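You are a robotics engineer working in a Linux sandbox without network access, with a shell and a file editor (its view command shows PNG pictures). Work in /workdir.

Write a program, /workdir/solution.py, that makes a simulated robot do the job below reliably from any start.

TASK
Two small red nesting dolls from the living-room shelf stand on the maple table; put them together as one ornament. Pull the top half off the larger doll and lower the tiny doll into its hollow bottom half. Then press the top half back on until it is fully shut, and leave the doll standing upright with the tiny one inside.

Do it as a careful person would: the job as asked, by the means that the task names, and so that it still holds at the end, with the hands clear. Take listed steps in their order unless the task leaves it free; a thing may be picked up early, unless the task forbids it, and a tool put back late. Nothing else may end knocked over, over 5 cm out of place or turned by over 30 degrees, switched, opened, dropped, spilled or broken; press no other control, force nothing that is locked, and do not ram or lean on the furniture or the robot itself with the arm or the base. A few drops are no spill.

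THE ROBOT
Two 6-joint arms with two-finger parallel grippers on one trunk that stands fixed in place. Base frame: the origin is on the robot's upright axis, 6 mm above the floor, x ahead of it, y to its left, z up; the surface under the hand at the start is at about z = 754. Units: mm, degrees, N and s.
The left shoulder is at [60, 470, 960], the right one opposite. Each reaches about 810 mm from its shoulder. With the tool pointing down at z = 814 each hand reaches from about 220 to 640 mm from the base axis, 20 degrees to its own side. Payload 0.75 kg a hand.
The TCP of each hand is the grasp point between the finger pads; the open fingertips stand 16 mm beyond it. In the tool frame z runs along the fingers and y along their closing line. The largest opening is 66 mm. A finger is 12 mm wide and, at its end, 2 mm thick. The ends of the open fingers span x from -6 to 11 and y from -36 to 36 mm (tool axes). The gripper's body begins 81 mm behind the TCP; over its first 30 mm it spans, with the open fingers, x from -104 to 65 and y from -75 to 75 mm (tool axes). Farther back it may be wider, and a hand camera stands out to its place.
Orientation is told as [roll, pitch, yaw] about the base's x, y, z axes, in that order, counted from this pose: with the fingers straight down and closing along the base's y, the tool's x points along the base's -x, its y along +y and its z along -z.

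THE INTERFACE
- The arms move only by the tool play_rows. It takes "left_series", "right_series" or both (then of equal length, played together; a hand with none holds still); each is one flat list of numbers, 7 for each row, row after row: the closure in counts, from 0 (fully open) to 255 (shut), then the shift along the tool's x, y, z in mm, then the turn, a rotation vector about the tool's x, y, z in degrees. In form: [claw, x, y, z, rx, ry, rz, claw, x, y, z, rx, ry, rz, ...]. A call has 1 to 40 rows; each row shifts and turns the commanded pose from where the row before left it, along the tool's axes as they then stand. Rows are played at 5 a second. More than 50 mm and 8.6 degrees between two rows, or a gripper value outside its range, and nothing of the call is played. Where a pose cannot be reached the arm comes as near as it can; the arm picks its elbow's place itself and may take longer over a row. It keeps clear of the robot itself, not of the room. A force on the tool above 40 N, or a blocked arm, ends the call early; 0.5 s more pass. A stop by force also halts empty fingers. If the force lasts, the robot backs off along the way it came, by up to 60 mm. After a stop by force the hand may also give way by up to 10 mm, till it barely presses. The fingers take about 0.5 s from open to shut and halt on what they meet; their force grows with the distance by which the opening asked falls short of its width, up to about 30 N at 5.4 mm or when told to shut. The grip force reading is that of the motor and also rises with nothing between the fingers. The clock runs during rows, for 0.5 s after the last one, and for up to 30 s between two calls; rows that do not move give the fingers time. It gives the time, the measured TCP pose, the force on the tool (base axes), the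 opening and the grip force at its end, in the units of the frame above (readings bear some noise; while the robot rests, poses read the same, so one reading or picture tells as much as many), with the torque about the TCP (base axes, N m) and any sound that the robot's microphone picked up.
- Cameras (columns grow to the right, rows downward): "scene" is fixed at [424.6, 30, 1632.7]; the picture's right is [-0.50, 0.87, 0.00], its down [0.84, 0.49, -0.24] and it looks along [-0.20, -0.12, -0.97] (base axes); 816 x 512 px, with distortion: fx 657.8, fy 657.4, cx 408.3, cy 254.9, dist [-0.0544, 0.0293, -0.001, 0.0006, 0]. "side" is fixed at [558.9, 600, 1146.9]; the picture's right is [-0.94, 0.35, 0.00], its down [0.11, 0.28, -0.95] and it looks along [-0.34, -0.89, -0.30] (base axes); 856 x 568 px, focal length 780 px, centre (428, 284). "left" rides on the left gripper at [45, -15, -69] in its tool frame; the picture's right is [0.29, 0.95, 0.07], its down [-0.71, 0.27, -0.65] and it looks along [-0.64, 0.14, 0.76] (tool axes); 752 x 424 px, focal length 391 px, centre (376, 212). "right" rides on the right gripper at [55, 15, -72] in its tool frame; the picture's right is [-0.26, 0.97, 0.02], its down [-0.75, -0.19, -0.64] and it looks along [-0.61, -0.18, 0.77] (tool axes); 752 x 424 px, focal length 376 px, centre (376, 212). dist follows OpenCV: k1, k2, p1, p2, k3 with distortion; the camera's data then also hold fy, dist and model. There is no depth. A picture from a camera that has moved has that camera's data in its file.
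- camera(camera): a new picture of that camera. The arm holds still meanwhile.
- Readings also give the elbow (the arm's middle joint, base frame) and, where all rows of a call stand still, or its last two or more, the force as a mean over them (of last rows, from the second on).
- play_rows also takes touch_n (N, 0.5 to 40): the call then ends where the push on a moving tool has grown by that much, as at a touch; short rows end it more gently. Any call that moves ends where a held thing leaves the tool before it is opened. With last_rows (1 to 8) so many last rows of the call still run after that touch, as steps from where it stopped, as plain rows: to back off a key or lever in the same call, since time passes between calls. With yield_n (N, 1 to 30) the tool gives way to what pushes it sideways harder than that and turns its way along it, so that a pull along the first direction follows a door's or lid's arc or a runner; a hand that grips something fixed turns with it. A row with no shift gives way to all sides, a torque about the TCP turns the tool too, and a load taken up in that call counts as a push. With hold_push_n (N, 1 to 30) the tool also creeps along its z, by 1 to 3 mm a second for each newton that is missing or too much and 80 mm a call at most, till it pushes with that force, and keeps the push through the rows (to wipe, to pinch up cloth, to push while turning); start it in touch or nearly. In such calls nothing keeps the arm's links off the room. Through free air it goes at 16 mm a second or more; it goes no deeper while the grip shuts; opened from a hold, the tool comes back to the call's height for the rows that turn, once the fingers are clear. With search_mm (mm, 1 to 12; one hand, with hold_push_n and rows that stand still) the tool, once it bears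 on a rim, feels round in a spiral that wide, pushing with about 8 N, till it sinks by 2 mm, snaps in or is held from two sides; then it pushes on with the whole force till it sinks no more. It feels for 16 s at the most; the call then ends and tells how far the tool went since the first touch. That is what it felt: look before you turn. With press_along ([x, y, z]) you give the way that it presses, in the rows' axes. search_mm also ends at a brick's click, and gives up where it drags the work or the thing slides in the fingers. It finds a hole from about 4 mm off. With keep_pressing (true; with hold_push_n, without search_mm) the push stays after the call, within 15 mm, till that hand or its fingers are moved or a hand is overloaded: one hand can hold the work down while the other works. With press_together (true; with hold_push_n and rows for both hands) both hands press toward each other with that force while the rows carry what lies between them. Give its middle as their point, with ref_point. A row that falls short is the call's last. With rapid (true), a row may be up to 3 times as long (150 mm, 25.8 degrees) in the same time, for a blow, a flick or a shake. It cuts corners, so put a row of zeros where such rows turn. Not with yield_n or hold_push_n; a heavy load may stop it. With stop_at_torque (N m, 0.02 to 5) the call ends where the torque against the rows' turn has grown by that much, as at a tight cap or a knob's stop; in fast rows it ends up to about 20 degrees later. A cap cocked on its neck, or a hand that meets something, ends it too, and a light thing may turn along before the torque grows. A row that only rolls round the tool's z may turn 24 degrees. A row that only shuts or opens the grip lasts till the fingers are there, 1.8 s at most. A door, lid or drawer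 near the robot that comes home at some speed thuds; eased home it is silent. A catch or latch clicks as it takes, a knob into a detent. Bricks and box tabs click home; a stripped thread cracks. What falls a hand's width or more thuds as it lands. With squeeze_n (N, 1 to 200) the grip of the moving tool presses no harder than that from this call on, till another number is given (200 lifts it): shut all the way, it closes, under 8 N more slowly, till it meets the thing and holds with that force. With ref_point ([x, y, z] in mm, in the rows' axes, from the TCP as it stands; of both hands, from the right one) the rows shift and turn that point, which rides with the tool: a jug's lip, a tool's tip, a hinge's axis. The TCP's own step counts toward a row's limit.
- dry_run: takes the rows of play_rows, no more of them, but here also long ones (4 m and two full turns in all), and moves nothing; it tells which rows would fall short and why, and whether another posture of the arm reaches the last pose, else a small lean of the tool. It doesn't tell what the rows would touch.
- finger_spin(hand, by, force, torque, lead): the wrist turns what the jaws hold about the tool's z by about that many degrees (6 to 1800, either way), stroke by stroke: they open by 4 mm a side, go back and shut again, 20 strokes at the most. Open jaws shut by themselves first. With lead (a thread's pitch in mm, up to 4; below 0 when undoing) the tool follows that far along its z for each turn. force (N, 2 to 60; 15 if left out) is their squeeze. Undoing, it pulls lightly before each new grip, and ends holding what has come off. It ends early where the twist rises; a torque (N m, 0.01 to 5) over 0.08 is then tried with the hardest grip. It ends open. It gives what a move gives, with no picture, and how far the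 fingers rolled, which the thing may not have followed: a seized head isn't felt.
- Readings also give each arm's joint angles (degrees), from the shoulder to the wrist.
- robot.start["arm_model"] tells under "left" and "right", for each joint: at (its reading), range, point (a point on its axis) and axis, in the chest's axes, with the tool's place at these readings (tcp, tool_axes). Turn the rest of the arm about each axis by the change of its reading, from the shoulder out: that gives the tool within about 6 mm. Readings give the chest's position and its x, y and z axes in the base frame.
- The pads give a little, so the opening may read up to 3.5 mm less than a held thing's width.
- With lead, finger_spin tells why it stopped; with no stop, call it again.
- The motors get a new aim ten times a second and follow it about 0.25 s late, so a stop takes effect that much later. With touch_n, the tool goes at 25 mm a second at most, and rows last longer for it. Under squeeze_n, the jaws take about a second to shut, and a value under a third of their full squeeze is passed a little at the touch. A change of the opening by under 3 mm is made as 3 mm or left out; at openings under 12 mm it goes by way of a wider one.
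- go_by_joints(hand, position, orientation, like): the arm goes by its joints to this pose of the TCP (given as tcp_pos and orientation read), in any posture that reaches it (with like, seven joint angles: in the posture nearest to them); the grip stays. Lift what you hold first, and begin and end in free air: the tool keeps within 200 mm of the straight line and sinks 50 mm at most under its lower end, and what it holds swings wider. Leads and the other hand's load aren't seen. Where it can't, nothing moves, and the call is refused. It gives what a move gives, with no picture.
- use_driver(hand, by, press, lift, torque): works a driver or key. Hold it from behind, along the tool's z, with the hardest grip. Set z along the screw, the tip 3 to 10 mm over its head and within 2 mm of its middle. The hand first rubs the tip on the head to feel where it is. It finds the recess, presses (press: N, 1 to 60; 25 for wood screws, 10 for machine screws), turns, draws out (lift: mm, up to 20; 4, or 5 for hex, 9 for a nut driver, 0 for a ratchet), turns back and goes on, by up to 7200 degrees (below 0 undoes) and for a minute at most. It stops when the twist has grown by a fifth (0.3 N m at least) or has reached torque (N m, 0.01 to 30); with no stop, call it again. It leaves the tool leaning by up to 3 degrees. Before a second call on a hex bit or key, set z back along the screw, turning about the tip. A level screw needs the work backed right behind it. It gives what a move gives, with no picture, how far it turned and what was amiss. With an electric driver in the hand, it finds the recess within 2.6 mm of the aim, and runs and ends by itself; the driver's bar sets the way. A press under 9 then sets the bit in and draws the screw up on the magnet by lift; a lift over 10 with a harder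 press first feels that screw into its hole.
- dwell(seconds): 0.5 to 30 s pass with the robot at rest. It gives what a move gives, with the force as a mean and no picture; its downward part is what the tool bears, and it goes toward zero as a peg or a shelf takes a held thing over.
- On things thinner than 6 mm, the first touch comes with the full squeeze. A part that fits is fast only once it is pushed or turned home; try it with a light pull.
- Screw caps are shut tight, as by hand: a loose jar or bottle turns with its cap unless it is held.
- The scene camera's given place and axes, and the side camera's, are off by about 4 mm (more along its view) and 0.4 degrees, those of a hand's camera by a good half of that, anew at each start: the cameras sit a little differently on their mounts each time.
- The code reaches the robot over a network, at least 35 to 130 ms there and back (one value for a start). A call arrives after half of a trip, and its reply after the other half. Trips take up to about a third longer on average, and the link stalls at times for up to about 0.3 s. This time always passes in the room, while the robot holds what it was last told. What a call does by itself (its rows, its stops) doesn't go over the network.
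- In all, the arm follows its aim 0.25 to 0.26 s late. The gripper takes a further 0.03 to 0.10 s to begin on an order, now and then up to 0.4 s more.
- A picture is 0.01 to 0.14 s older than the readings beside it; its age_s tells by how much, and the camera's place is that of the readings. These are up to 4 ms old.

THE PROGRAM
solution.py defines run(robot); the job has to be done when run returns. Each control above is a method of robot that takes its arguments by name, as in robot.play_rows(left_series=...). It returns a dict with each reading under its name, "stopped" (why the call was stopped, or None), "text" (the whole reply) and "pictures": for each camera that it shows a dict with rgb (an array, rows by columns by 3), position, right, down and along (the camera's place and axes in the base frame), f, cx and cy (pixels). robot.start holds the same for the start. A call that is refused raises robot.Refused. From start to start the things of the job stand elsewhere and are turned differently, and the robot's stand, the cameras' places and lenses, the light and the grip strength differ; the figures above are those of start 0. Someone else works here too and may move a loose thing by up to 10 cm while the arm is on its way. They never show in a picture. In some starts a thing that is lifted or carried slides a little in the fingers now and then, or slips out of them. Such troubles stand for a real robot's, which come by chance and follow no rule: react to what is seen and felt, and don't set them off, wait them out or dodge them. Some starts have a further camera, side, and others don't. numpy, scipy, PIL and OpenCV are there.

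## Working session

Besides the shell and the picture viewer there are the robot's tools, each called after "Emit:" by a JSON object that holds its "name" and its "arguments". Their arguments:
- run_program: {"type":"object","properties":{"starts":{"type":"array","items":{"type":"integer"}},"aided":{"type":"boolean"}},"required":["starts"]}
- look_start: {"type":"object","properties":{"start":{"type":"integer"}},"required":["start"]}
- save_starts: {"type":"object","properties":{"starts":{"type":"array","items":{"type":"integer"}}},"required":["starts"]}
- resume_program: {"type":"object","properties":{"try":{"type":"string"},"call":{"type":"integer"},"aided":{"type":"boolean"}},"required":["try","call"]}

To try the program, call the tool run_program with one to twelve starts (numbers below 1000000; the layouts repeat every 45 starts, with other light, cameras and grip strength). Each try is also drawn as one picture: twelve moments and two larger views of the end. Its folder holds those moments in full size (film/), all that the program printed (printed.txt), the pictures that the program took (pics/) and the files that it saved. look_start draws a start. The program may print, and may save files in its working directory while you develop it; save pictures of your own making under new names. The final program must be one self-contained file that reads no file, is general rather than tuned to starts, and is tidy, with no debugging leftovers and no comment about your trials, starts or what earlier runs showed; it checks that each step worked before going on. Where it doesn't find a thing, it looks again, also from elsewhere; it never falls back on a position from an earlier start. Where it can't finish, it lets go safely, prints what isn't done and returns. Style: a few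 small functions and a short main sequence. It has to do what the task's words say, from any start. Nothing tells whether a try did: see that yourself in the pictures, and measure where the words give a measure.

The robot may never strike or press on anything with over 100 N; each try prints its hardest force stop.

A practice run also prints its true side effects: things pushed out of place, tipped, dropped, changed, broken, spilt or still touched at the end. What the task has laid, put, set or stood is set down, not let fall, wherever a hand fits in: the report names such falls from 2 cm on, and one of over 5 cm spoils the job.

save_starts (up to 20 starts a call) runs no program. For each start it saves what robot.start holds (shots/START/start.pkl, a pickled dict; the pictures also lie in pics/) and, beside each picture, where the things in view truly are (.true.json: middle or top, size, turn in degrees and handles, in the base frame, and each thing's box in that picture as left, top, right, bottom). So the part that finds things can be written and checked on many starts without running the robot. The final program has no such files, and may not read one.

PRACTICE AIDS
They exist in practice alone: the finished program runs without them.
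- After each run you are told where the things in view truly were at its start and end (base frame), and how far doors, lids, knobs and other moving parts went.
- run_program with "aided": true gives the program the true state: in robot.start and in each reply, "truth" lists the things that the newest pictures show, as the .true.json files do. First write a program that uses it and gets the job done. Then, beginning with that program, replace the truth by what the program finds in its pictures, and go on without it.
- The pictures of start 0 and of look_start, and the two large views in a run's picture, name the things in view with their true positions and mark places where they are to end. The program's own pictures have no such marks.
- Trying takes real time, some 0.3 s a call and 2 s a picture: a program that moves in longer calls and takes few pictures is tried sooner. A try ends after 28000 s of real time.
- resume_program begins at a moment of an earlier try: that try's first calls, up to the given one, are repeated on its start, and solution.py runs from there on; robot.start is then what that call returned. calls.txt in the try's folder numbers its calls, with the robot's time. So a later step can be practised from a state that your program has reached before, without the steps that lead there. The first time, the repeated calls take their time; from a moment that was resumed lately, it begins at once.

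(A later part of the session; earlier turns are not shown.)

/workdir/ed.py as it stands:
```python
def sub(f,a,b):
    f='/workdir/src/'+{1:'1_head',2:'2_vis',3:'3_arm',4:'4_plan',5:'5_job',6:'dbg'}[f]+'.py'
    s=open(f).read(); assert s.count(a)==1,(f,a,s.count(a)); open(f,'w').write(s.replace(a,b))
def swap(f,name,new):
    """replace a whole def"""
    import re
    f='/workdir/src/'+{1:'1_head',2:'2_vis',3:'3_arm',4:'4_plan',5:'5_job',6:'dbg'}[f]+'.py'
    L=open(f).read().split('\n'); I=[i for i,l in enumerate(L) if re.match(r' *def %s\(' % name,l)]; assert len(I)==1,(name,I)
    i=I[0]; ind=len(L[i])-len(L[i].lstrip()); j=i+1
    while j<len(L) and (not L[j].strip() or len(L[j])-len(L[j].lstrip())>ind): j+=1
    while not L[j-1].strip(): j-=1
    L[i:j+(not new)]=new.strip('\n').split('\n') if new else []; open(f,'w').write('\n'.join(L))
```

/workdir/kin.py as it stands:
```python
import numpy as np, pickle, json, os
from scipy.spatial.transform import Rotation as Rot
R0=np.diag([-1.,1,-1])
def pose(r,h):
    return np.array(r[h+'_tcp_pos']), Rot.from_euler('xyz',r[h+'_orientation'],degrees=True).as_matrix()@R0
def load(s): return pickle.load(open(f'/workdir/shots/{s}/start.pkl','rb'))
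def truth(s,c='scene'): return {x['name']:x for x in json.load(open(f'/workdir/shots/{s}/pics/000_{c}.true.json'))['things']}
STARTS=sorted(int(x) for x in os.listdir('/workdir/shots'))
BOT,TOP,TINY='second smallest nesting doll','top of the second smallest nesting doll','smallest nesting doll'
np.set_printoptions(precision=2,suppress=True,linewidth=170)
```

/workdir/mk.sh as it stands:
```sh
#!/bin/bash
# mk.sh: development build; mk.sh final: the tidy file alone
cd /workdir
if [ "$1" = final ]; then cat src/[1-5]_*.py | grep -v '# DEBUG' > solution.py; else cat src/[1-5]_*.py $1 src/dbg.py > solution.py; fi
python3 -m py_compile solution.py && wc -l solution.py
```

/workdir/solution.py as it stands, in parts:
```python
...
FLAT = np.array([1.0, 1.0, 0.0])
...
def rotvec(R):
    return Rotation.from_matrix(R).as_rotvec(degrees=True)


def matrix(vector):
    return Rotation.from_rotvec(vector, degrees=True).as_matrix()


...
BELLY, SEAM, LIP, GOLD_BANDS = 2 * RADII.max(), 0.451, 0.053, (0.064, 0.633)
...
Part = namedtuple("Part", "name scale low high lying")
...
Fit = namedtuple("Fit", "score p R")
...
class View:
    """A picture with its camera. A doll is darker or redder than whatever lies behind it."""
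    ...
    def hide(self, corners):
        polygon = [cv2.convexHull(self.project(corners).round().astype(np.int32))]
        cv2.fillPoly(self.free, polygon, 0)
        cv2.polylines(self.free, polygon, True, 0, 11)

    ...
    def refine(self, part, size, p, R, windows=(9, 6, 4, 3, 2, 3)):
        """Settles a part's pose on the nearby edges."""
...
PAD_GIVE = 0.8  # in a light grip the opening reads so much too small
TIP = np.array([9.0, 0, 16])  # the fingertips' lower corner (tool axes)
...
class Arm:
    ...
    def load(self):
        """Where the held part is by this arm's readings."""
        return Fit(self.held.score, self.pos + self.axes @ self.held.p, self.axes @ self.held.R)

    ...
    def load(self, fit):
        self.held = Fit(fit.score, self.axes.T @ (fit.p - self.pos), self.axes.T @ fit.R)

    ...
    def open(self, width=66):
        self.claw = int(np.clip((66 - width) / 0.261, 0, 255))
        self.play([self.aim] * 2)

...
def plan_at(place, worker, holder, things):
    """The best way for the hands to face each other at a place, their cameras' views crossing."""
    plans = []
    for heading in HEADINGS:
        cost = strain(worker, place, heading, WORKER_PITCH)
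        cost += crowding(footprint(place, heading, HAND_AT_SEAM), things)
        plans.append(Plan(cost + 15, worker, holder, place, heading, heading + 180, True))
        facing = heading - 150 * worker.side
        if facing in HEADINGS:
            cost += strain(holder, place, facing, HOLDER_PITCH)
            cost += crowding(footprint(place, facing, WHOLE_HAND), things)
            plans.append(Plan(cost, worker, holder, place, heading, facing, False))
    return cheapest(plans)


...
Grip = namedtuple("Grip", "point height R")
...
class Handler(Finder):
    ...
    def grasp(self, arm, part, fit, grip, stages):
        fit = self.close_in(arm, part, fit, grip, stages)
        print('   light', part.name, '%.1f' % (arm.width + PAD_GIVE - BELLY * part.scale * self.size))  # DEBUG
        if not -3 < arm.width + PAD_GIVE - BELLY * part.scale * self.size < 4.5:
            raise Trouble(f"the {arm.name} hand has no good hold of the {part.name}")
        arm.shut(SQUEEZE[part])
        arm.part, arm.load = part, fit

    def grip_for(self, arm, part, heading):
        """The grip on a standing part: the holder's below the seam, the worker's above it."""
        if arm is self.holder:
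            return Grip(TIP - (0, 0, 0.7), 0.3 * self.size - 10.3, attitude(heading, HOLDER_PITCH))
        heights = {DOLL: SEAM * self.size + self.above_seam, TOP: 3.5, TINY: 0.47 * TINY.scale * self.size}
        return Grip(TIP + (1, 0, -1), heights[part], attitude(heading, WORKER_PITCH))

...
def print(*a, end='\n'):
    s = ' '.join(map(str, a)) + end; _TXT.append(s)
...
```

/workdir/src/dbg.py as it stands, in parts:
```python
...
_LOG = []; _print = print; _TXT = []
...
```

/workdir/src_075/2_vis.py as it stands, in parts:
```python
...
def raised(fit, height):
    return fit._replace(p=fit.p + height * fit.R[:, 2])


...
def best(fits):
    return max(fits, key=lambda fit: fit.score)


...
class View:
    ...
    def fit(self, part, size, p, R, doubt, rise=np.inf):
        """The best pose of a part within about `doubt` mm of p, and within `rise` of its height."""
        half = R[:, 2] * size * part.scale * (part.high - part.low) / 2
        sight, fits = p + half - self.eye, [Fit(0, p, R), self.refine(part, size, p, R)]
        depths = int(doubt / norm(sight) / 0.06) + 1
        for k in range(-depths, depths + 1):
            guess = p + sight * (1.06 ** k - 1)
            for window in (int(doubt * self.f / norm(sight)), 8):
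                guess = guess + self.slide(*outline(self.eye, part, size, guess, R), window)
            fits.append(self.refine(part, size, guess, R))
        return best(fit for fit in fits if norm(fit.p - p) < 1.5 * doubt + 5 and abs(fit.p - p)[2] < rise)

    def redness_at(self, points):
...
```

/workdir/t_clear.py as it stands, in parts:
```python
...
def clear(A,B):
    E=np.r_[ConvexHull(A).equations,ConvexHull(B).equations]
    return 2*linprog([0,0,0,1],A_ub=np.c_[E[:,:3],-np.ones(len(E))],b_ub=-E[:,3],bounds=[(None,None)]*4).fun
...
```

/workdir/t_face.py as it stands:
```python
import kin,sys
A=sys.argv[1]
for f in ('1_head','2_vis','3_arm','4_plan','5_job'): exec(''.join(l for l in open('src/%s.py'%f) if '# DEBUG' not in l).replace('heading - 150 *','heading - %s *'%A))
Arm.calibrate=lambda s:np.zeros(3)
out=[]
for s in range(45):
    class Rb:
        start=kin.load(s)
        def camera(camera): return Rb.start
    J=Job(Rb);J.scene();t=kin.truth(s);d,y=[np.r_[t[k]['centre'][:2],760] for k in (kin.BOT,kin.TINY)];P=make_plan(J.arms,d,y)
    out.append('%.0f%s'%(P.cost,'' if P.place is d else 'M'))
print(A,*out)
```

```bash
cd /workdir && grep -h '^ X' runs/078*/log.txt
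```

```text
 X w 2.7 0.3
 X 140 -0.5 (d-0.9 h-1.8 s0.62) 0.0 (d3.5 h-0.4 s0.44)
 X 150 0.2 (d1.2 h-0.6 s0.53) 0.5 (d3.0 h-0.5 s0.55)
 X 160 -0.1 (d1.8 h0.2 s0.59) -0.3 (d2.0 h-1.0 s0.57)
 X 170 -0.1 (d1.5 h-0.9 s0.67) -0.1 (d3.5 h-0.8 s0.66)
 X 180 0.2 (d1.4 h0.6 s0.67) 0.2 (d3.5 h-0.8 s0.65)
 X w 4.8 2.4
 X 140 T T
 X 150 -0.5 (d1.6 h2.3 s0.68) -1.0 (d3.1 h0.6 s0.72)
 X 160 -0.2 (d-0.0 h-0.8 s0.72) -0.2 (d1.7 h-1.4 s0.75)
 X 170 -0.2 (d-0.1 h-0.4 s0.73) -0.5 (d3.3 h0.3 s0.73)
 X 180 -0.8 (d-0.3 h-0.7 s0.80) -1.0 (d3.0 h-0.2 s0.82)
 X w 2.8 0.8
 X 140 3.0 (d1.6 h-0.9 s0.59) 5.2 (d5.0 h0.2 s0.58)
 X 150 0.0 (d0.6 h-0.5 s0.59) 1.7 (d3.4 h-0.4 s0.58)
 X 160 -0.8 (d1.3 h-1.0 s0.57) 0.7 (d3.8 h0.3 s0.62)
 X 170 -0.1 (d0.8 h-1.8 s0.60) -0.1 (d2.2 h-0.4 s0.61)
 X 180 -0.2 (d-0.1 h0.0 s0.65) 0.0 (d4.7 h1.5 s0.62)
 X w 1.9 0.8
 X 140 2.2 (d0.5 h-0.7 s0.66) 5.9 (d3.1 h0.3 s0.65)
 X 150 0.9 (d-0.1 h-0.5 s0.73) 5.7 (d5.4 h1.0 s0.74)
 X 160 0.2 (d-0.1 h-0.9 s0.77) 1.3 (d3.4 h-0.2 s0.81)
 X 170 -0.5 (d0.9 h0.7 s0.85) -0.3 (d3.5 h-0.4 s0.85)
 X 180 -0.5 (d0.3 h0.2 s0.83) -0.3 (d2.2 h-0.3 s0.83)
```

```bash
cd /workdir && (python3 t_face.py 165 & python3 t_face.py 170; wait); grep -n 'holder_heading' src/*.py | cut -c1-170
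```

```text
170 1 10 2 2 2 1 1 4 2 1 1 1 4 2 1 2 2 1 3 1 5 15 2 2 2 1 1 4 2 1 1 5 1 16 5 2 3 2 2 10M 2 1 1 2 1
165 1 10 2 1 2 1 1 4 2 1 1 1 4 2 1 2 2 1 3 1 3 15 2 2 2 1 1 3 2 1 1 5 1 16 5 1 3 2 2 10M 2 1 1 2 1
src/4_plan.py:16:Plan = namedtuple("Plan", "cost worker holder place heading holder_heading alone")
src/4_plan.py:80:    return NOTHING if plan.alone else footprint(plan.place, plan.holder_heading, WHOLE_HAND)
src/5_job.py:348:            self.take(holder, DOLL, plan.place, plan.holder_heading)
src/5_job.py:373:                self.take(self.holder, CUP, plan.place, plan.holder_heading)
src/5_job.py:430:        before, arm.tilt = turn("z", self.plan.holder_heading) @ (48, 0, 0), self.cup.R
src/dbg.py:39:    p = _mp(*a); print(' plan %.1f' % p.cost, p.worker.name, p.place, p.heading, p.holder_heading); return p
```

```bash
cd /workdir && python3 - <<'EOF'
from ed import *
sub(4,"heading - 150 * worker.side","heading - 165 * worker.side")
sub(5,"Grip(TIP - (0, 0, 0.7), 0.3","Grip(TIP + (0.6, 0, -1.5), 0.3")
sub(5,"if not -3 < arm.width + PAD_GIVE - BELLY * part.scale * self.size < 4.5:","if abs(arm.width + PAD_GIVE - BELLY * part.scale * self.size) > 3:")
EOF
./mk.sh; cat > t_f.py <<'EOF'
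from solution import *
import pickle,sys; from builtins import print
def get(run,st,n):
    l=pickle.load(open('runs/%03d_start%d/log.pkl'%(run,st),'rb'))[n]
    v=View(l['pic'],l['shift'])
    for c in list(l['hide']): v.hide(c)
    part,size,p,R,doubt,f=l['fits'][0]
    return v,Part(*part),size,p,R,doubt,Fit(*f)
if __name__=='__main__':
    v,part,size,p,R,doubt,f=get(77,133,13); rng=np.random.default_rng(0); o=[]
    for _ in range(150):
        g=v.refine(part,size,p+rng.normal(0,[4,6,2.5]),matrix(rng.normal(0,4,3)*FLAT)@R,(20,12,9,6,4,3,2,3)); o.append(g)
    for g in sorted(o,key=lambda g:-g.score)[:5]: print('%.2f'%g.score,g.p-p,rotvec(g.R)[:2])
EOF
python3 t_f.py; grep -h ' light' runs/0[5-7]*/log.txt | awk '{print $2,$4}' | awk '$2>1.5||$2<-2' | sort | uniq -c | tr '\n' ' ' | sed 's/  */ /g'
```

```text
1382 solution.py
0.66 [ 4.5 -2.0  4.8] [-0.3 -1.2]
0.66 [ 4.4 -1.8  4.8] [ 0.1 -0.9]
0.65 [ 4.3 -1.7  4.8] [ 0.3 -0.7]
0.63 [ 4.3 -1.8  4.8] [ 0.3 -0.6]
0.63 [ 4.6 -2.1  4.9] [-0.9 -1.6]
 1 larger 1.6 1 larger 1.7 1 larger 1.8 1 larger 2.0 1 larger 2.3 1 larger 2.4 1 larger 2.7 1 larger 3.1 2 larger 4.1 4 tiny -2.1 3 tiny -2.2 1 tiny -2.3 2 tiny -2.4 1 tiny -2.9 1 tiny -21.8 1 top -2.3 1 top -2.6 1 top -5.2 1 top 4.3 
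```

```bash
cd /workdir && cat > t_f2.py <<'EOF'
from t_f import *
import glob
n=0;imp=[]
for f in sorted(glob.glob('runs/07[678]*/log.pkl'))[int(sys.argv[1])::2]:
    for l in pickle.load(open(f,'rb')):
        if not l['fits'] or len(l['fits'])>3: continue
        part,size,p,R,doubt,g=l['fits'][-1]; g=Fit(*g); part=Part(*part)
        if g.score>0.6: continue
        v=View(l['pic'],l['shift'])
        for c in list(l['hide']): v.hide(c)
        n+=1
        alt=[v.refine(part,size,raised(g,dz).p,R) for dz in (-3,3,-6,6)]
        b=best(alt)
        if b.score>g.score+0.04 and norm(b.p-g.p)>1.2: print(f[6:17],l['n'],part.name[:4],'%.2f'%g.score,*['%.2f'%a.score for a in alt],b.p-g.p,b.p-p)
    import solution; solution._LOG.clear()
print(n)
EOF
python3 t_f2.py 0 & python3 t_f2.py 1; wait
```

```text
76_start119 18 top  0.32 0.44 0.45 0.40 0.19 [-0.2 -0.4  2.5] [ 0.9 -1.6 -4.0]
77_start128 40 top  0.27 0.47 0.29 0.40 0.28 [-0.4  2.2 -4.0] [-2.0 -9.4 -3.0]
77_start128 58 top  0.54 0.31 0.61 0.26 0.19 [0.5 1.3 0.2] [ 4.4  2.1 -1.9]
77_start130 39 top  0.33 0.23 0.23 0.31 0.39 [  9.1 -16.9  11.5] [  4.7 -12.1   6.2]
77_start130 56 top  0.20 0.17 0.20 0.27 0.19 [-1.3 -5.3 -7.2] [ 1.9 -5.9 -9.4]
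77_start130 81 top  0.16 0.22 0.17 0.20 0.26 [1.9 3.3 8.3] [ 2.3 -1.2  8.8]
77_start130 90 top  0.16 0.15 0.12 0.22 0.14 [ 0.4 -2.6 -5.8] [ 0.6 -7.5 -5.6]
77_start130 94 top  0.52 0.54 0.57 0.49 0.66 [ 11.6  16.6 -16.2] [-0.4 10.8  9.5]
77_start130 95 top  0.55 0.53 0.64 0.40 0.53 [  9.1  14.6 -12.4] [ 12.8  23.0 -19.7]
77_start130 96 top  0.52 0.52 0.50 0.48 0.70 [ 5.5  9.8 -6.9] [  8.2  18.4 -15.4]
77_start130 97 top  0.58 0.44 0.62 0.46 0.64 [ 3.8  4.3 -3.0] [ 5.3 10.5 -7.7]
68
76_start118 29 tiny 0.59 0.73 0.56 0.34 0.19 [-1.2  2.6 -1.1] [-0.6  1.3 -1.0]
76_start122 18 top  0.45 0.44 0.60 0.44 0.24 [ 2.9 -1.7  2.2] [ 1.8 -1.0  1.2]
76_start122 50 top  0.44 0.39 0.66 0.31 0.38 [-1.1  0.8  0.9] [0.4 0.0 0.9]
77_start125 18 top  0.35 0.30 0.64 0.38 0.42 [ 2.8 -4.2  3.4] [  4.8 -10.4  -0.5]
77_start125 25 top  0.00 0.16 0.23 0.09 0.06 [-0.3  1.1  1.5] [-0.3  1.1  1.5]
77_start125 36 tiny 0.33 0.72 0.23 0.28 0.22 [  5.7 -13.4   1.9] [  5.1 -11.5  -0.7]
77_start129 24 top  0.19 0.16 0.32 0.19 0.32 [ 4.4 -7.1  5.7] [ 12.3 -11.9   2.4]
77_start129 49 top  0.36 0.48 0.33 0.38 0.34 [-2.4  3.7 -3.5] [ 0.5 -0.9 -3.1]
77_start133 13 larg 0.39 0.29 0.66 0.29 0.34 [ 0.2 -0.7  2.3] [ 4.5 -1.9  4.8]
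77_start133 21 larg 0.56 0.53 0.61 0.32 0.62 [-0.9 -2.0 -0.4] [  1.1   0.9 -10.5]
81
```

```bash
cd /workdir && python3 - <<'EOF'
from ed import *
sub(2,'''        return best(fit for fit in fits if norm(fit.p - p) < 1.5 * doubt + 5 and abs(fit.p - p)[2] < rise)
''','''
        def plausible(fit):
            return norm(fit.p - p) < 1.5 * doubt + 5 and abs(fit.p - p)[2] < rise

        # The bands and their reflections can hold a fit a little too high or too low.
        fit = best(filter(plausible, fits))
        fits = [self.refine(part, size, raised(fit, by).p, R) for by in (-3, 3)]
        return best(filter(plausible, [fit] + fits))
''')
sub(5,"if abs(arm.width + PAD_GIVE - BELLY * part.scale * self.size) > 3:","if not -3.5 < arm.width + PAD_GIVE - BELLY * part.scale * self.size < 3:")
EOF
./mk.sh
```

```text
1389 solution.py
```

Emit:
{"name": "run_program", "arguments": {"starts": [130,136,137,138,139,140,141,142,143,144,145,146], "aided": true}}

```text
start 130: the program ran to its end; ended at 244 s after 218 calls; force stops 0; side effects: none; picture: runs/079_start130/film.png
truly, at the start (base frame, mm): second smallest nesting doll middle [443.0, 40.0, 766.0], turned 77.0 degrees; smallest nesting doll middle [323.0, -89.0, 770.0], turned 34.0 degrees; top of the second smallest nesting doll middle [443.0, 40.0, 792.0], turned 77.0 degrees
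truly, at the end (base frame, mm): second smallest nesting doll middle [444.0, 40.0, 766.0], turned 83.0 degrees; smallest nesting doll middle [446.0, 39.0, 774.0], turned -20.0 degrees; tumbler middle [505.0, 374.0, 799.0], turned 101.0 degrees; top of the second smallest nesting doll middle [444.0, 40.0, 792.0], turned 80.0 degrees; tea timer middle [648.0, 194.0, 815.0], turned 51.0 degrees; poetry book middle [673.0, -304.0, 786.0], turned 103.0 degrees; travel book middle [673.0, -304.0, 765.0], turned 116.0 degrees; mug middle [602.0, 518.0, 800.0], turned 168.0 degrees
pop 60.0; Trouble: the right camera does not show the tiny doll where it should be; snap 215.0; Done: the doll stands shut, with the tiny one inside.

start 136: the program ran to its end; ended at 311 s after 286 calls; force stops 0; side effects: none; picture: runs/079_start136/film.png
truly, at the start (base frame, mm): second smallest nesting doll middle [508.0, -58.0, 773.0], turned 72.0 degrees; smallest nesting doll middle [468.0, -21.0, 777.0], turned -59.0 degrees; top of the second smallest nesting doll middle [508.0, -58.0, 798.0], turned 72.0 degrees
truly, at the end (base frame, mm): second smallest nesting doll middle [507.0, -53.0, 773.0], turned 53.0 degrees; smallest nesting doll middle [507.0, -53.0, 781.0], turned -91.0 degrees; top of the second smallest nesting doll middle [507.0, -53.0, 798.0], turned 72.0 degrees; poetry book middle [613.0, -391.0, 794.0], turned 46.0 degrees; travel book middle [613.0, -391.0, 773.0], turned 59.0 degrees
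pop 39.2; Trouble: the fingers have gripped the seam; snap 51.0; pop 109.3; snap 279.9; Done: the doll stands shut, with the tiny one inside.

start 137: the program ran to its end; ended at 244 s after 194 calls; force stops 0; side effects: none; picture: runs/079_start137/film.png
truly, at the start (base frame, mm): second smallest nesting doll middle [408.0, 71.0, 772.0], turned 102.0 degrees; smallest nesting doll middle [292.0, -84.0, 777.0], turned 177.0 degrees; top of the second smallest nesting doll middle [408.0, 71.0, 800.0], turned 102.0 degrees; poetry book middle [551.0, -196.0, 791.0], turned 114.0 degrees; travel book middle [551.0, -196.0, 770.0], turned 127.0 degrees
truly, at the end (base frame, mm): second smallest nesting doll middle [405.0, 68.0, 772.0], turned 100.0 degrees; smallest nesting doll middle [404.0, 67.0, 781.0], turned 178.0 degrees; top of the second smallest nesting doll middle [405.0, 68.0, 800.0], turned 98.0 degrees; tumbler middle [496.0, 428.0, 804.0], turned 148.0 degrees; poetry book middle [551.0, -196.0, 791.0], turned 114.0 degrees; travel book middle [551.0, -196.0, 770.0], turned 127.0 degrees; tea timer middle [654.0, 300.0, 820.0], turned 82.0 degrees; mug middle [590.0, 479.0, 805.0], turned -112.0 degrees; napkin middle [580.0, -515.0, 759.0], its own corners [[688.0, -609.0, 758.0], [688.0, -603.0, 759.0], [680.0, -605.0, 760.0], [677.0, -608.0, 762.0]], 26% lying open
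pop 71.6; snap 208.0; Done: the doll stands shut, with the tiny one inside.

start 138: the program ran to its end; ended at 208 s after 180 calls; force stops 0; side effects: none; picture: runs/079_start138/film.png
truly, at the start (base frame, mm): second smallest nesting doll middle [439.0, 79.0, 765.0], turned 104.0 degrees; smallest nesting doll middle [330.0, 89.0, 769.0], turned -172.0 degrees; top of the second smallest nesting doll middle [439.0, 79.0, 791.0], turned 104.0 degrees; poetry book middle [625.0, -229.0, 784.0], turned 37.0 degrees; travel book middle [625.0, -229.0, 763.0], turned 50.0 degrees
truly, at the end (base frame, mm): second smallest nesting doll middle [440.0, 81.0, 765.0], turned 108.0 degrees; smallest nesting doll middle [441.0, 81.0, 773.0], turned -156.0 degrees; top of the second smallest nesting doll middle [440.0, 81.0, 791.0], turned 104.0 degrees; tumbler middle [527.0, 443.0, 797.0], turned 49.0 degrees; poetry book middle [625.0, -229.0, 784.0], turned 37.0 degrees; travel book middle [625.0, -229.0, 763.0], turned 50.0 degrees; tea timer middle [674.0, 345.0, 814.0], turned 103.0 degrees; mug middle [542.0, 555.0, 799.0], turned -173.0 degrees
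pop 55.7; snap 177.1; Done: the doll stands shut, with the tiny one inside.

start 139: the program ran to its end; ended at 214 s after 174 calls; force stops 0; side effects: none; picture: runs/079_start139/film.png
truly, at the start (base frame, mm): second smallest nesting doll middle [442.0, 8.0, 766.0], turned 79.0 degrees; smallest nesting doll middle [458.0, -85.0, 770.0], turned -151.0 degrees; top of the second smallest nesting doll middle [442.0, 8.0, 791.0], turned 79.0 degrees; tea timer middle [671.0, 129.0, 815.0], turned 90.0 degrees; poetry book middle [620.0, -387.0, 785.0], turned 89.0 degrees; tumbler middle [660.0, 329.0, 798.0], turned 32.0 degrees; travel book middle [620.0, -387.0, 764.0], turned 102.0 degrees
truly, at the end (base frame, mm): second smallest nesting doll middle [444.0, 4.0, 766.0], turned 86.0 degrees; smallest nesting doll middle [442.0, 5.0, 774.0], turned -146.0 degrees; top of the second smallest nesting doll middle [444.0, 4.0, 791.0], turned 78.0 degrees; poetry book middle [620.0, -387.0, 785.0], turned 89.0 degrees; travel book middle [620.0, -387.0, 764.0], turned 102.0 degrees; tumbler middle [660.0, 329.0, 798.0], turned 32.0 degrees; tea timer middle [671.0, 129.0, 815.0], turned 90.0 degrees
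pop 62.5; snap 179.6; Done: the doll stands shut, with the tiny one inside.

start 140: the program ran to its end; ended at 745 s after 545 calls; force stops 0; side effects: none; picture: runs/079_start140/film.png
truly, at the start (base frame, mm): second smallest nesting doll middle [446.0, 92.0, 780.0], turned 103.0 degrees; smallest nesting doll middle [366.0, 51.0, 785.0], turned 51.0 degrees; top of the second smallest nesting doll middle [446.0, 92.0, 808.0], turned 103.0 degrees; poetry book middle [632.0, -234.0, 798.0], turned 49.0 degrees; tea timer middle [637.0, 326.0, 828.0], turned 46.0 degrees; travel book middle [632.0, -234.0, 777.0], turned 62.0 degrees; tumbler middle [628.0, 419.0, 811.0], turned 40.0 degrees; mug middle [581.0, 539.0, 813.0], turned -163.0 degrees
truly, at the end (base frame, mm): second smallest nesting doll middle [441.0, 97.0, 780.0], turned 102.0 degrees; smallest nesting doll middle [441.0, 95.0, 789.0], turned 47.0 degrees; top of the second smallest nesting doll middle [441.0, 97.0, 808.0], turned 113.0 degrees; tea timer middle [637.0, 326.0, 828.0], turned 46.0 degrees; poetry book middle [632.0, -234.0, 798.0], turned 49.0 degrees; travel book middle [632.0, -234.0, 777.0], turned 62.0 degrees; tumbler middle [628.0, 419.0, 811.0], turned 40.0 degrees; mug middle [581.0, 539.0, 813.0], turned -163.0 degrees
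pop 78.8; Trouble: stopped in row 7 (right hand): the held thing left the tool; Trouble: the right hand cannot get to [478.0 -71.0 788.0]; Trouble: stopped in row 4 (right hand): the held thing left the tool; Trouble: the left hand has no good hold of the top half; Trouble: the top half had fallen over; Trouble: the top half had fallen over; snap 715.5; Done: the doll stands shut, with the tiny one inside.

start 141: the program ran to its end; ended at 208 s after 188 calls; force stops 0; side effects: none; picture: runs/079_start141/film.png
truly, at the start (base frame, mm): second smallest nesting doll middle [473.0, 72.0, 766.0], turned 84.0 degrees; smallest nesting doll middle [381.0, 7.0, 770.0], turned -143.0 degrees; top of the second smallest nesting doll middle [473.0, 72.0, 793.0], turned 84.0 degrees; tumbler middle [575.0, 430.0, 797.0], turned 47.0 degrees; tea timer middle [732.0, 273.0, 814.0], turned 88.0 degrees
truly, at the end (base frame, mm): second smallest nesting doll middle [470.0, 70.0, 766.0], turned 82.0 degrees; smallest nesting doll middle [469.0, 70.0, 774.0], turned -147.0 degrees; top of the second smallest nesting doll middle [470.0, 70.0, 793.0], turned 82.0 degrees; tumbler middle [575.0, 430.0, 797.0], turned 47.0 degrees; poetry book middle [618.0, -256.0, 784.0], turned 119.0 degrees; travel book middle [618.0, -256.0, 763.0], turned 132.0 degrees
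pop 65.2; snap 178.6; Done: the doll stands shut, with the tiny one inside.

start 142: the program ran to its end; ended at 313 s after 259 calls; force stops 0; side effects: none; picture: runs/079_start142/film.png
truly, at the start (base frame, mm): second smallest nesting doll middle [501.0, 92.0, 777.0], turned 90.0 degrees; smallest nesting doll middle [436.0, 24.0, 781.0], turned 151.0 degrees; top of the second smallest nesting doll middle [501.0, 92.0, 802.0], turned 90.0 degrees; poetry book middle [642.0, -280.0, 797.0], turned 101.0 degrees; travel book middle [642.0, -280.0, 776.0], turned 114.0 degrees
truly, at the end (base frame, mm): second smallest nesting doll middle [499.0, 91.0, 777.0], turned 45.0 degrees; smallest nesting doll middle [499.0, 90.0, 785.0], turned 72.0 degrees; top of the second smallest nesting doll middle [499.0, 91.0, 802.0], turned 80.0 degrees; poetry book middle [642.0, -280.0, 797.0], turned 101.0 degrees; travel book middle [642.0, -280.0, 776.0], turned 114.0 degrees
pop 55.9; Trouble: the fingers have gripped the seam; snap 67.6; pop 136.0; snap 283.1; Done: the doll stands shut, with the tiny one inside.

start 143: the program ran to its end; ended at 206 s after 176 calls; force stops 0; side effects: none; picture: runs/079_start143/film.png
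truly, at the start (base frame, mm): second smallest nesting doll middle [439.0, -27.0, 768.0], turned 79.0 degrees; smallest nesting doll middle [306.0, -121.0, 773.0], turned 137.0 degrees; poetry book middle [563.0, -354.0, 787.0], turned 102.0 degrees; travel book middle [563.0, -354.0, 766.0], turned 115.0 degrees; top of the second smallest nesting doll middle [439.0, -27.0, 796.0], turned 79.0 degrees
truly, at the end (base frame, mm): second smallest nesting doll middle [441.0, -30.0, 768.0], turned 78.0 degrees; smallest nesting doll middle [441.0, -31.0, 777.0], turned 135.0 degrees; poetry book middle [563.0, -354.0, 787.0], turned 102.0 degrees; top of the second smallest nesting doll middle [441.0, -30.0, 796.0], turned 79.0 degrees; travel book middle [563.0, -354.0, 766.0], turned 115.0 degrees; tumbler middle [633.0, 266.0, 800.0], turned 124.0 degrees; mug middle [605.0, 411.0, 801.0], turned 175.0 degrees; mug middle [574.0, 530.0, 801.0], turned 169.0 degrees
pop 63.3; snap 175.2; Done: the doll stands shut, with the tiny one inside.

start 144: the program ran to its end; ended at 233 s after 192 calls; force stops 0; side effects: none; picture: runs/079_start144/film.png
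truly, at the start (base frame, mm): second smallest nesting doll middle [484.0, -27.0, 779.0], turned 75.0 degrees; smallest nesting doll middle [373.0, -219.0, 784.0], turned -160.0 degrees; top of the second smallest nesting doll middle [484.0, -27.0, 806.0], turned 75.0 degrees
truly, at the end (base frame, mm): second smallest nesting doll middle [484.0, -30.0, 779.0], turned 75.0 degrees; smallest nesting doll middle [484.0, -31.0, 788.0], turned -162.0 degrees; top of the second smallest nesting doll middle [484.0, -30.0, 806.0], turned 74.0 degrees; poetry book middle [627.0, -392.0, 798.0], turned 104.0 degrees; travel book middle [628.0, -392.0, 777.0], turned 117.0 degrees
pop 64.1; Trouble: the right camera does not show the tiny doll where it should be; snap 202.3; Done: the doll stands shut, with the tiny one inside.

start 145: the program ran to its end; ended at 211 s after 165 calls; force stops 0; side effects: none; picture: runs/079_start145/film.png
truly, at the start (base frame, mm): second smallest nesting doll middle [417.0, 65.0, 765.0], turned 69.0 degrees; smallest nesting doll middle [364.0, -16.0, 769.0], turned -11.0 degrees; top of the second smallest nesting doll middle [417.0, 65.0, 791.0], turned 69.0 degrees; poetry book middle [576.0, -297.0, 784.0], turned 32.0 degrees; travel book middle [576.0, -297.0, 763.0], turned 45.0 degrees
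truly, at the end (base frame, mm): second smallest nesting doll middle [417.0, 66.0, 765.0], turned 68.0 degrees; smallest nesting doll middle [417.0, 66.0, 773.0], turned -13.0 degrees; top of the second smallest nesting doll middle [417.0, 66.0, 791.0], turned 69.0 degrees; poetry book middle [576.0, -297.0, 784.0], turned 32.0 degrees; travel book middle [576.0, -297.0, 763.0], turned 45.0 degrees; tumbler middle [613.0, 322.0, 797.0], turned 104.0 degrees; napkin middle [558.0, -544.0, 753.0], its own corners [[660.0, -645.0, 751.0], [660.0, -638.0, 753.0], [652.0, -640.0, 754.0], [649.0, -643.0, 755.0]], 26% lying open; tea timer middle [706.0, 260.0, 813.0], turned 33.0 degrees
pop 60.0; snap 174.6; Done: the doll stands shut, with the tiny one inside.

start 146: the program ran to its end; ended at 208 s after 173 calls; force stops 0; side effects: none; picture: runs/079_start146/film.png
truly, at the start (base frame, mm): second smallest nesting doll middle [469.0, 17.0, 780.0], turned 90.0 degrees; smallest nesting doll middle [609.0, -87.0, 784.0], turned -138.0 degrees; top of the second smallest nesting doll middle [469.0, 17.0, 807.0], turned 90.0 degrees; poetry book middle [614.0, -295.0, 799.0], turned 66.0 degrees; travel book middle [614.0, -295.0, 778.0], turned 79.0 degrees
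truly, at the end (base frame, mm): second smallest nesting doll middle [465.0, 16.0, 780.0], turned 89.0 degrees; smallest nesting doll middle [464.0, 15.0, 788.0], turned -74.0 degrees; tumbler middle [566.0, 366.0, 812.0], turned 61.0 degrees; top of the second smallest nesting doll middle [465.0, 16.0, 807.0], turned 90.0 degrees; poetry book middle [614.0, -295.0, 799.0], turned 66.0 degrees; travel book middle [614.0, -295.0, 778.0], turned 79.0 degrees; tea timer middle [676.0, 254.0, 828.0], turned 42.0 degrees
pop 60.4; snap 178.7; Done: the doll stands shut, with the tiny one inside.
```

```bash
cd /workdir && wc -l src/*.py && cat src/1_head.py src/2_vis.py
```

```text
   53 src/1_head.py
  233 src/2_vis.py
  247 src/3_arm.py
  115 src/4_plan.py
  688 src/5_job.py
   53 src/dbg.py
 1389 total
"""Nests the tiny doll in the larger one.

One hand, the holder, keeps the larger doll's bottom half (the cup) still. The other, the worker,
pulls the top off, stands it aside, lowers the tiny doll into the cup and presses the top back on.
The arms' readings are too coarse for this, so each step is guided and checked by fitting the
dolls' shape to pictures. Units: mm, degrees and N.
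"""
from collections import namedtuple
from contextlib import suppress
from itertools import product

import cv2
import numpy as np
from numpy.linalg import norm
from scipy.interpolate import PchipInterpolator
from scipy.ndimage import binary_fill_holes, map_coordinates
from scipy.optimize import linear_sum_assignment
from scipy.spatial.transform import Rotation

UP = np.array([0.0, 0.0, 1.0])
FLAT = np.array([1.0, 1.0, 0.0])
LEVEL = np.eye(3)


class Trouble(Exception):
    """A step did not work."""


def unit(v):
    return v / norm(v, axis=-1, keepdims=True)


def cheapest(options):
    return min(options, key=lambda option: option[0])


def turn(axes, degrees):
    return Rotation.from_euler(axes, degrees, degrees=True).as_matrix()


def azimuth(R):
    """Where the z axis points to, seen from above."""
    return np.degrees(np.arctan2(R[1, 2], R[0, 2]))


def rotvec(R):
    return Rotation.from_matrix(R).as_rotvec(degrees=True)


def matrix(vector):
    return Rotation.from_rotvec(vector, degrees=True).as_matrix()


# ---------------------------------------------------------------- seeing

# The dolls' profile, in parts of their height.
HEIGHTS = np.r_[np.linspace(0, 0.95, 20), 0.98, 0.995, 1]
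RADII = np.array([.21, .2264, .2415, .2562, .2698, .2796, .2848, .287, .2862, .2826, .2768, .269,
                  .257, .2418, .229, .2199, .2121, .2008, .1797, .1356, .0863, .043, 0])
ARC = np.r_[0, np.cumsum(np.hypot(np.diff(HEIGHTS), np.diff(RADII)))]
PROFILE = PchipInterpolator(ARC, np.c_[RADII, HEIGHTS])
BELLY, SEAM, LIP, GOLD_BANDS = 2 * RADII.max(), 0.451, 0.053, (0.064, 0.633)
MOUTH_RADIUS, MOUTH_HEIGHT = 0.222, 0.51
CIRCLE = np.array([[np.cos(a), np.sin(a), 0] for a in np.arange(0, 2 * np.pi, 0.09)])

# A part's size against the larger doll, its stretch of the profile, and its tilt when it lies.
Part = namedtuple("Part", "name scale low high lying")
DOLL, TINY = Part("larger doll", 1, 0, 1, 92), Part("tiny doll", 0.654, 0, 1, 98)
TOP, CUP = Part("top half", 1, SEAM, 1, 106), Part("bottom half", 1, 0, SEAM, 80)

# How well a part matches a picture (0 to 1), the middle of its base and its axes.
Fit = namedtuple("Fit", "score p R")

# Corners of a fully open finger as the hand's camera sees it (tool axes).
FINGER = np.array([[-13.6, 36.8, -20.3], [-0.55, 33.2, 16], [9.05, 33.2, 16], [9.05, 35.8, 16],
                   [16.5, 51.4, -20.3]])


def flanks(eye, part):
    """Points and normals where the line of sight grazes a part of unit size."""
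    ends = np.interp([part.low + 0.02, part.high - 0.002], HEIGHTS, ARC)
    arc = np.linspace(*ends, int(60 * (part.high - part.low)))
    (r, z), (dr, dz) = PROFILE(arc).T, unit(PROFILE(arc, 1)).T
    graze = (r * dz - (z - eye[2]) * dr) / (dz * norm(eye[:2]))
    r, z, dr, dz, graze = np.tile(np.array([r, z, dr, dz, graze])[:, abs(graze) < 1], 2)
    a = np.arctan2(eye[1], eye[0]) + np.arccos(graze) * np.repeat([1, -1], len(r) // 2)
    return np.c_[r * np.cos(a), r * np.sin(a), z], np.c_[dz * np.cos(a), dz * np.sin(a), -dr]


def ring(eye, z, side, radius=None):
    """Points and normals of a ring round a part: its near side (1), its far side (-1) or all (0).

    The normals of a side point toward the part's base, and those of a whole ring outward."""
    arc = np.interp(z, HEIGHTS, ARC)
    points, (dr, dz) = (radius or PROFILE(arc)[0]) * CIRCLE + z * UP, unit(PROFILE(arc, 1))
    shown = side * ((dz * CIRCLE - dr * UP) * unit(eye - points)).sum(1) >= 0.1 * abs(side)
    return points[shown], (side or 1) * unit(np.cross(points - eye, np.cross(UP, CIRCLE)))[shown]


def outline(eye, part, size, p, R):
    """Points of a part's visible edges and bands, their normals, and which lie on a band."""
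    size = size * part.scale
    eye = R.T @ (eye - p) / size + part.low * UP
    beneath = eye[2] < (0.15 if part == TOP else 0)
    edges = [flanks(eye, part), ring(eye, part.low, -1 if beneath else 1)]
    if part == TOP and beneath:
        edges.append(ring(eye, SEAM, 1))
    if part == CUP:
        points, normals = ring(eye, SEAM, 1)
        edges.append((points, -normals))
        if eye[2] > 1:
            edges.append(ring(eye, MOUTH_HEIGHT, 0, MOUTH_RADIUS))
    bands = [ring(eye, z, 1) for z in GOLD_BANDS if part.low < z < part.high]
    points, normals = map(np.vstack, zip(*edges, *bands))
    on_band = np.arange(len(points)) >= sum(len(edge) for edge, _ in edges)
    return (points - part.low * UP) * size @ R.T + p, normals @ R.T, on_band


def raised(fit, height):
    return fit._replace(p=fit.p + height * fit.R[:, 2])


def stands(R):
    return R[2, 2] > 0.7


def best(fits):
    return max(fits, key=lambda fit: fit.score)


def robust_solve(J, miss, window, stiffness, prior=0):
    """Least squares for J x = miss that discounts outliers and leans toward a prior."""
    x = np.zeros(J.shape[1])
    for spread in window / np.array([2, 3, 4]):
        weighted = J.T * (miss <= window) / (1 + ((miss - J @ x) / spread) ** 2)
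        x = np.linalg.solve(weighted @ J + np.diag(stiffness), weighted @ miss + stiffness * prior)
    return x


class View:
    """A picture with its camera. A doll is darker or redder than whatever lies behind it."""

    def __init__(self, picture, shift=0):
        self.eye = np.array(picture["position"]) + shift
        self.axes = np.array([picture[k] for k in ("right", "down", "along")])
        self.f = picture["f"]
        self.lens = (np.array([[self.f, 0, picture["cx"] - 0.5],
                               [0, picture.get("fy", self.f), picture["cy"] - 0.5], [0, 0, 1]]),
                     np.float64(picture.get("dist", [0] * 5)))
        r, g, _ = cv2.split(cv2.GaussianBlur(np.float32(picture["rgb"]), (0, 0), 0.8))
        self.light, self.red = np.maximum(1.3 * g - 0.3 * r, -5), r - g
        self.redness = np.log((r + 15) / (g + 15))
        self.tone = cv2.GaussianBlur(np.log(g + 15) - 1.5 * self.redness, (0, 0), 2)
        self.free = np.ones(r.shape, np.uint8)

    def project(self, points):
        local = (np.atleast_2d(points) - self.eye) @ self.axes.T
        return cv2.projectPoints(local, np.zeros(3), np.zeros(3), *self.lens)[0][:, 0]

    def at_height(self, pixel, z):
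        ray = np.r_[cv2.undistortPoints(np.float64([[pixel]]), *self.lens)[0, 0], 1] @ self.axes
        return self.eye + ray * (z - self.eye[2]) / min(ray[2], -0.01)

    def hide(self, corners):
        polygon = [cv2.convexHull(self.project(corners).round().astype(np.int32))]
        cv2.fillPoly(self.free, polygon, 0)
        cv2.polylines(self.free, polygon, True, 0, 11)

    def slide(self, points, normals, band, window):
        """The shift across the view, within so many pixels, that best lays an outline on edges."""
        at = self.project(points)
        n = unit(self.project(points + 0.1 * normals) - at)
        at, n = np.r_[at - 2 * n * band[:, None], (at + 2 * n)[band]], np.r_[n, -n[band]]
        pad = 2 * window + 2
        slope = np.array(np.gradient(self.tone)[::-1])
        slope *= self.free / (np.hypot(*slope) + 0.04)
        slope = np.pad(slope, [(0, 0), (pad, pad), (pad, pad)])
        near = ((at > -window) & (at < np.array(self.free.shape[::-1]) + window)).all(1)
        votes = np.zeros((2 * window + 1,) * 2, np.float32)
        for (x, y), (a, b) in zip(at[near].round().astype(int) + pad, n[near].tolist()):
            patch = slope[:, y - window:y + window + 1, x - window:x + window + 1]
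            votes += a * patch[0] + b * patch[1]
        pixels = np.array(cv2.minMaxLoc(votes)[3]) - window
        return pixels @ self.axes[:2] * ((points.mean(0) - self.eye) @ self.axes[2]) / self.f

    def edges(self, points, normals, band, window):
        """For each point: pixels to its edge, pixels per mm of shift, and whether it is in view."""
        at = self.project(points)
        n = unit(self.project(points + 0.1 * normals) - at)
        steps = np.arange(-window - 3, window + 3.01, 0.25)
        probes = np.moveaxis(at[:, None] + steps[:, None] * n[:, None], 2, 0)[::-1]
        light, red = (map_coordinates(m, probes, order=1, mode="nearest")
                      for m in (self.light, self.red))
        free = map_coordinates(self.free, probes, order=0)[:, 12:-12] > 0
        ridge = light[:, 12:-12] - np.maximum(light[:, 24:], light[:, :-24])
        darker, redder = light[:, 16:-8] - light[:, 8:-16], red[:, 8:-16] - red[:, 16:-8]
        step = np.max([darker, -darker / 2, redder], axis=0)
        strength = np.where(band[:, None], 1.5 * ridge, step) * free
        peaks = strength * (strength >= np.maximum(cv2.dilate(strength, np.ones((1, 9))), 5))
        merit = peaks / (peaks + 10) * (2 - (steps[12:-12] / window) ** 2)
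        seen = free[:, free.shape[1] // 2]
        miss = np.where(seen & peaks.any(1), steps[12:-12][merit.argmax(1)], 1e3)
        J = np.stack([10 * ((self.project(points + 0.1 * d) - at) * n).sum(1) for d in LEVEL], 1)
        return miss, J, seen

    def refine(self, part, size, p, R, windows=(9, 6, 4, 3, 2, 3)):
        """Settles a part's pose on the nearby edges."""
        expected, stiffness = R, np.repeat([0.01, 0.9, 0.9 if stands(R) else 0.02], [3, 2, 1])
        for window in windows:
            points, normals, band = outline(self.eye, part, size, p, R)
            if len(points) < 10 or (p - self.eye) @ self.axes[2] < 30:
                return Fit(0, p, R)
            miss, J, seen = self.edges(points, normals, band, window)
            J = np.c_[J, np.radians(np.cross(points - p, J))]
            x = robust_solve(J, miss, window, stiffness, np.r_[0, 0, 0, rotvec(expected @ R.T)])
            p, R = p + x[:3], matrix(x[3:]) @ R
        return Fit((abs(miss) < 1.1).sum() / max(seen.sum(), min(0.6 * len(seen), 75)), p, R)

    def fit(self, part, size, p, R, doubt, rise=np.inf):
        """The best pose of a part within about `doubt` mm of p, and within `rise` of its height."""
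        half = R[:, 2] * size * part.scale * (part.high - part.low) / 2
        sight, fits = p + half - self.eye, [Fit(0, p, R), self.refine(part, size, p, R)]
        depths = int(doubt / norm(sight) / 0.06) + 1
        for k in range(-depths, depths + 1):
            guess = p + sight * (1.06 ** k - 1)
            for window in (int(doubt * self.f / norm(sight)), 8):
                guess = guess + self.slide(*outline(self.eye, part, size, guess, R), window)
            fits.append(self.refine(part, size, guess, R))

        def plausible(fit):
            return norm(fit.p - p) < 1.5 * doubt + 5 and abs(fit.p - p)[2] < rise

        # The bands and their reflections can hold a fit a little too high or too low.
        fit = best(filter(plausible, fits))
        fits = [self.refine(part, size, raised(fit, by).p, R) for by in (-3, 3)]
        return best(filter(plausible, [fit] + fits))

    def redness_at(self, points):
        return map_coordinates(self.redness, self.project(points).T[::-1], order=1)

    def shows_head(self, place):
        """Whether a place is clearly redder than what is round it."""
        inner, outer = (self.redness_at(place + r * CIRCLE @ self.axes).mean() for r in (3, 14))
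        print("   head %.2f" % (inner - outer))  # DEBUG
        return inner > outer + 0.09

    def clutter(self, place):
        """A cost that grows as the table round a place is less evenly coloured."""
        patch = [place + (x, y, 0) for x, y in product(range(-25, 26, 5), repeat=2)]
        return min((self.redness_at(patch).std() / 0.08) ** 2, 3)

    def books(self, z):
        """Discs (x, y, radius) that cover the large red things at about that height."""
        red = np.uint8(self.redness > np.median(self.redness[self.light > self.light.mean()]) + 0.3)
        for operation in (cv2.MORPH_CLOSE, cv2.MORPH_OPEN):
            red = cv2.morphologyEx(red, operation, np.ones((31, 31), np.uint8))
        places = [self.at_height(12 * pixel[::-1], z) for pixel in np.argwhere(red[::12, ::12])]
        return np.reshape([(x, y, 12) for x, y, _ in places], (-1, 3))

    def heads(self, z):
        """Place and diameter of each small, dark red spot at about that height, roundest first."""
        blurred = cv2.GaussianBlur(self.redness, (0, 0), 3.5)
        excess = cv2.morphologyEx(blurred, cv2.MORPH_TOPHAT, np.ones((61, 61), np.uint8))
        peaks = (blurred == cv2.dilate(blurred, np.ones((15, 15), np.uint8))) & (excess > 0.1)
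        grid, found = np.mgrid[-30:31, -30:31], []
        r = np.hypot(*grid)
        for peak in np.argwhere(peaks & (self.free > 0)):
            scale = self.f / ((self.at_height(peak[::-1], z) - self.eye) @ self.axes[2])
            pixels = peak[:, None, None] + scale * grid
            redness, light = (cv2.medianBlur(map_coordinates(m, pixels, order=1, mode="nearest"), 5)
                              for m in (self.redness, self.light))
            core, ring = r < 5, abs(r - 27) < 3
            redness -= np.median(redness[ring])
            contrast, mottle = np.median(redness[core]), np.percentile(abs(redness[ring]), 60)
            shade = np.median(light[core]) / max(np.median(light[ring]), 1)
            if scale > 0.3 and 0.11 < contrast < 0.62 and mottle < 0.1 and shade < 0.78:
                labels = cv2.connectedComponents(np.uint8(redness > contrast / 2), connectivity=4)[1]
                spot = binary_fill_holes(labels == np.bincount(labels[core])[1:].argmax() + 1)
                diameter = 2 * np.sqrt(spot.sum() / np.pi)
                spread = np.sqrt(8 * grid[:, spot].var(axis=1).sum()) / diameter
                place = self.at_height(pixels[::-1, spot].mean(1), z)
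                if 11 < diameter < 33 and spread < 1.4 and all(norm(place - s[1]) > 12 for s in found):
                    found.append((spread + 0.1 * shade, place, diameter))
        return [spot[1:] for spot in sorted(found, key=lambda spot: spot[0])]
```

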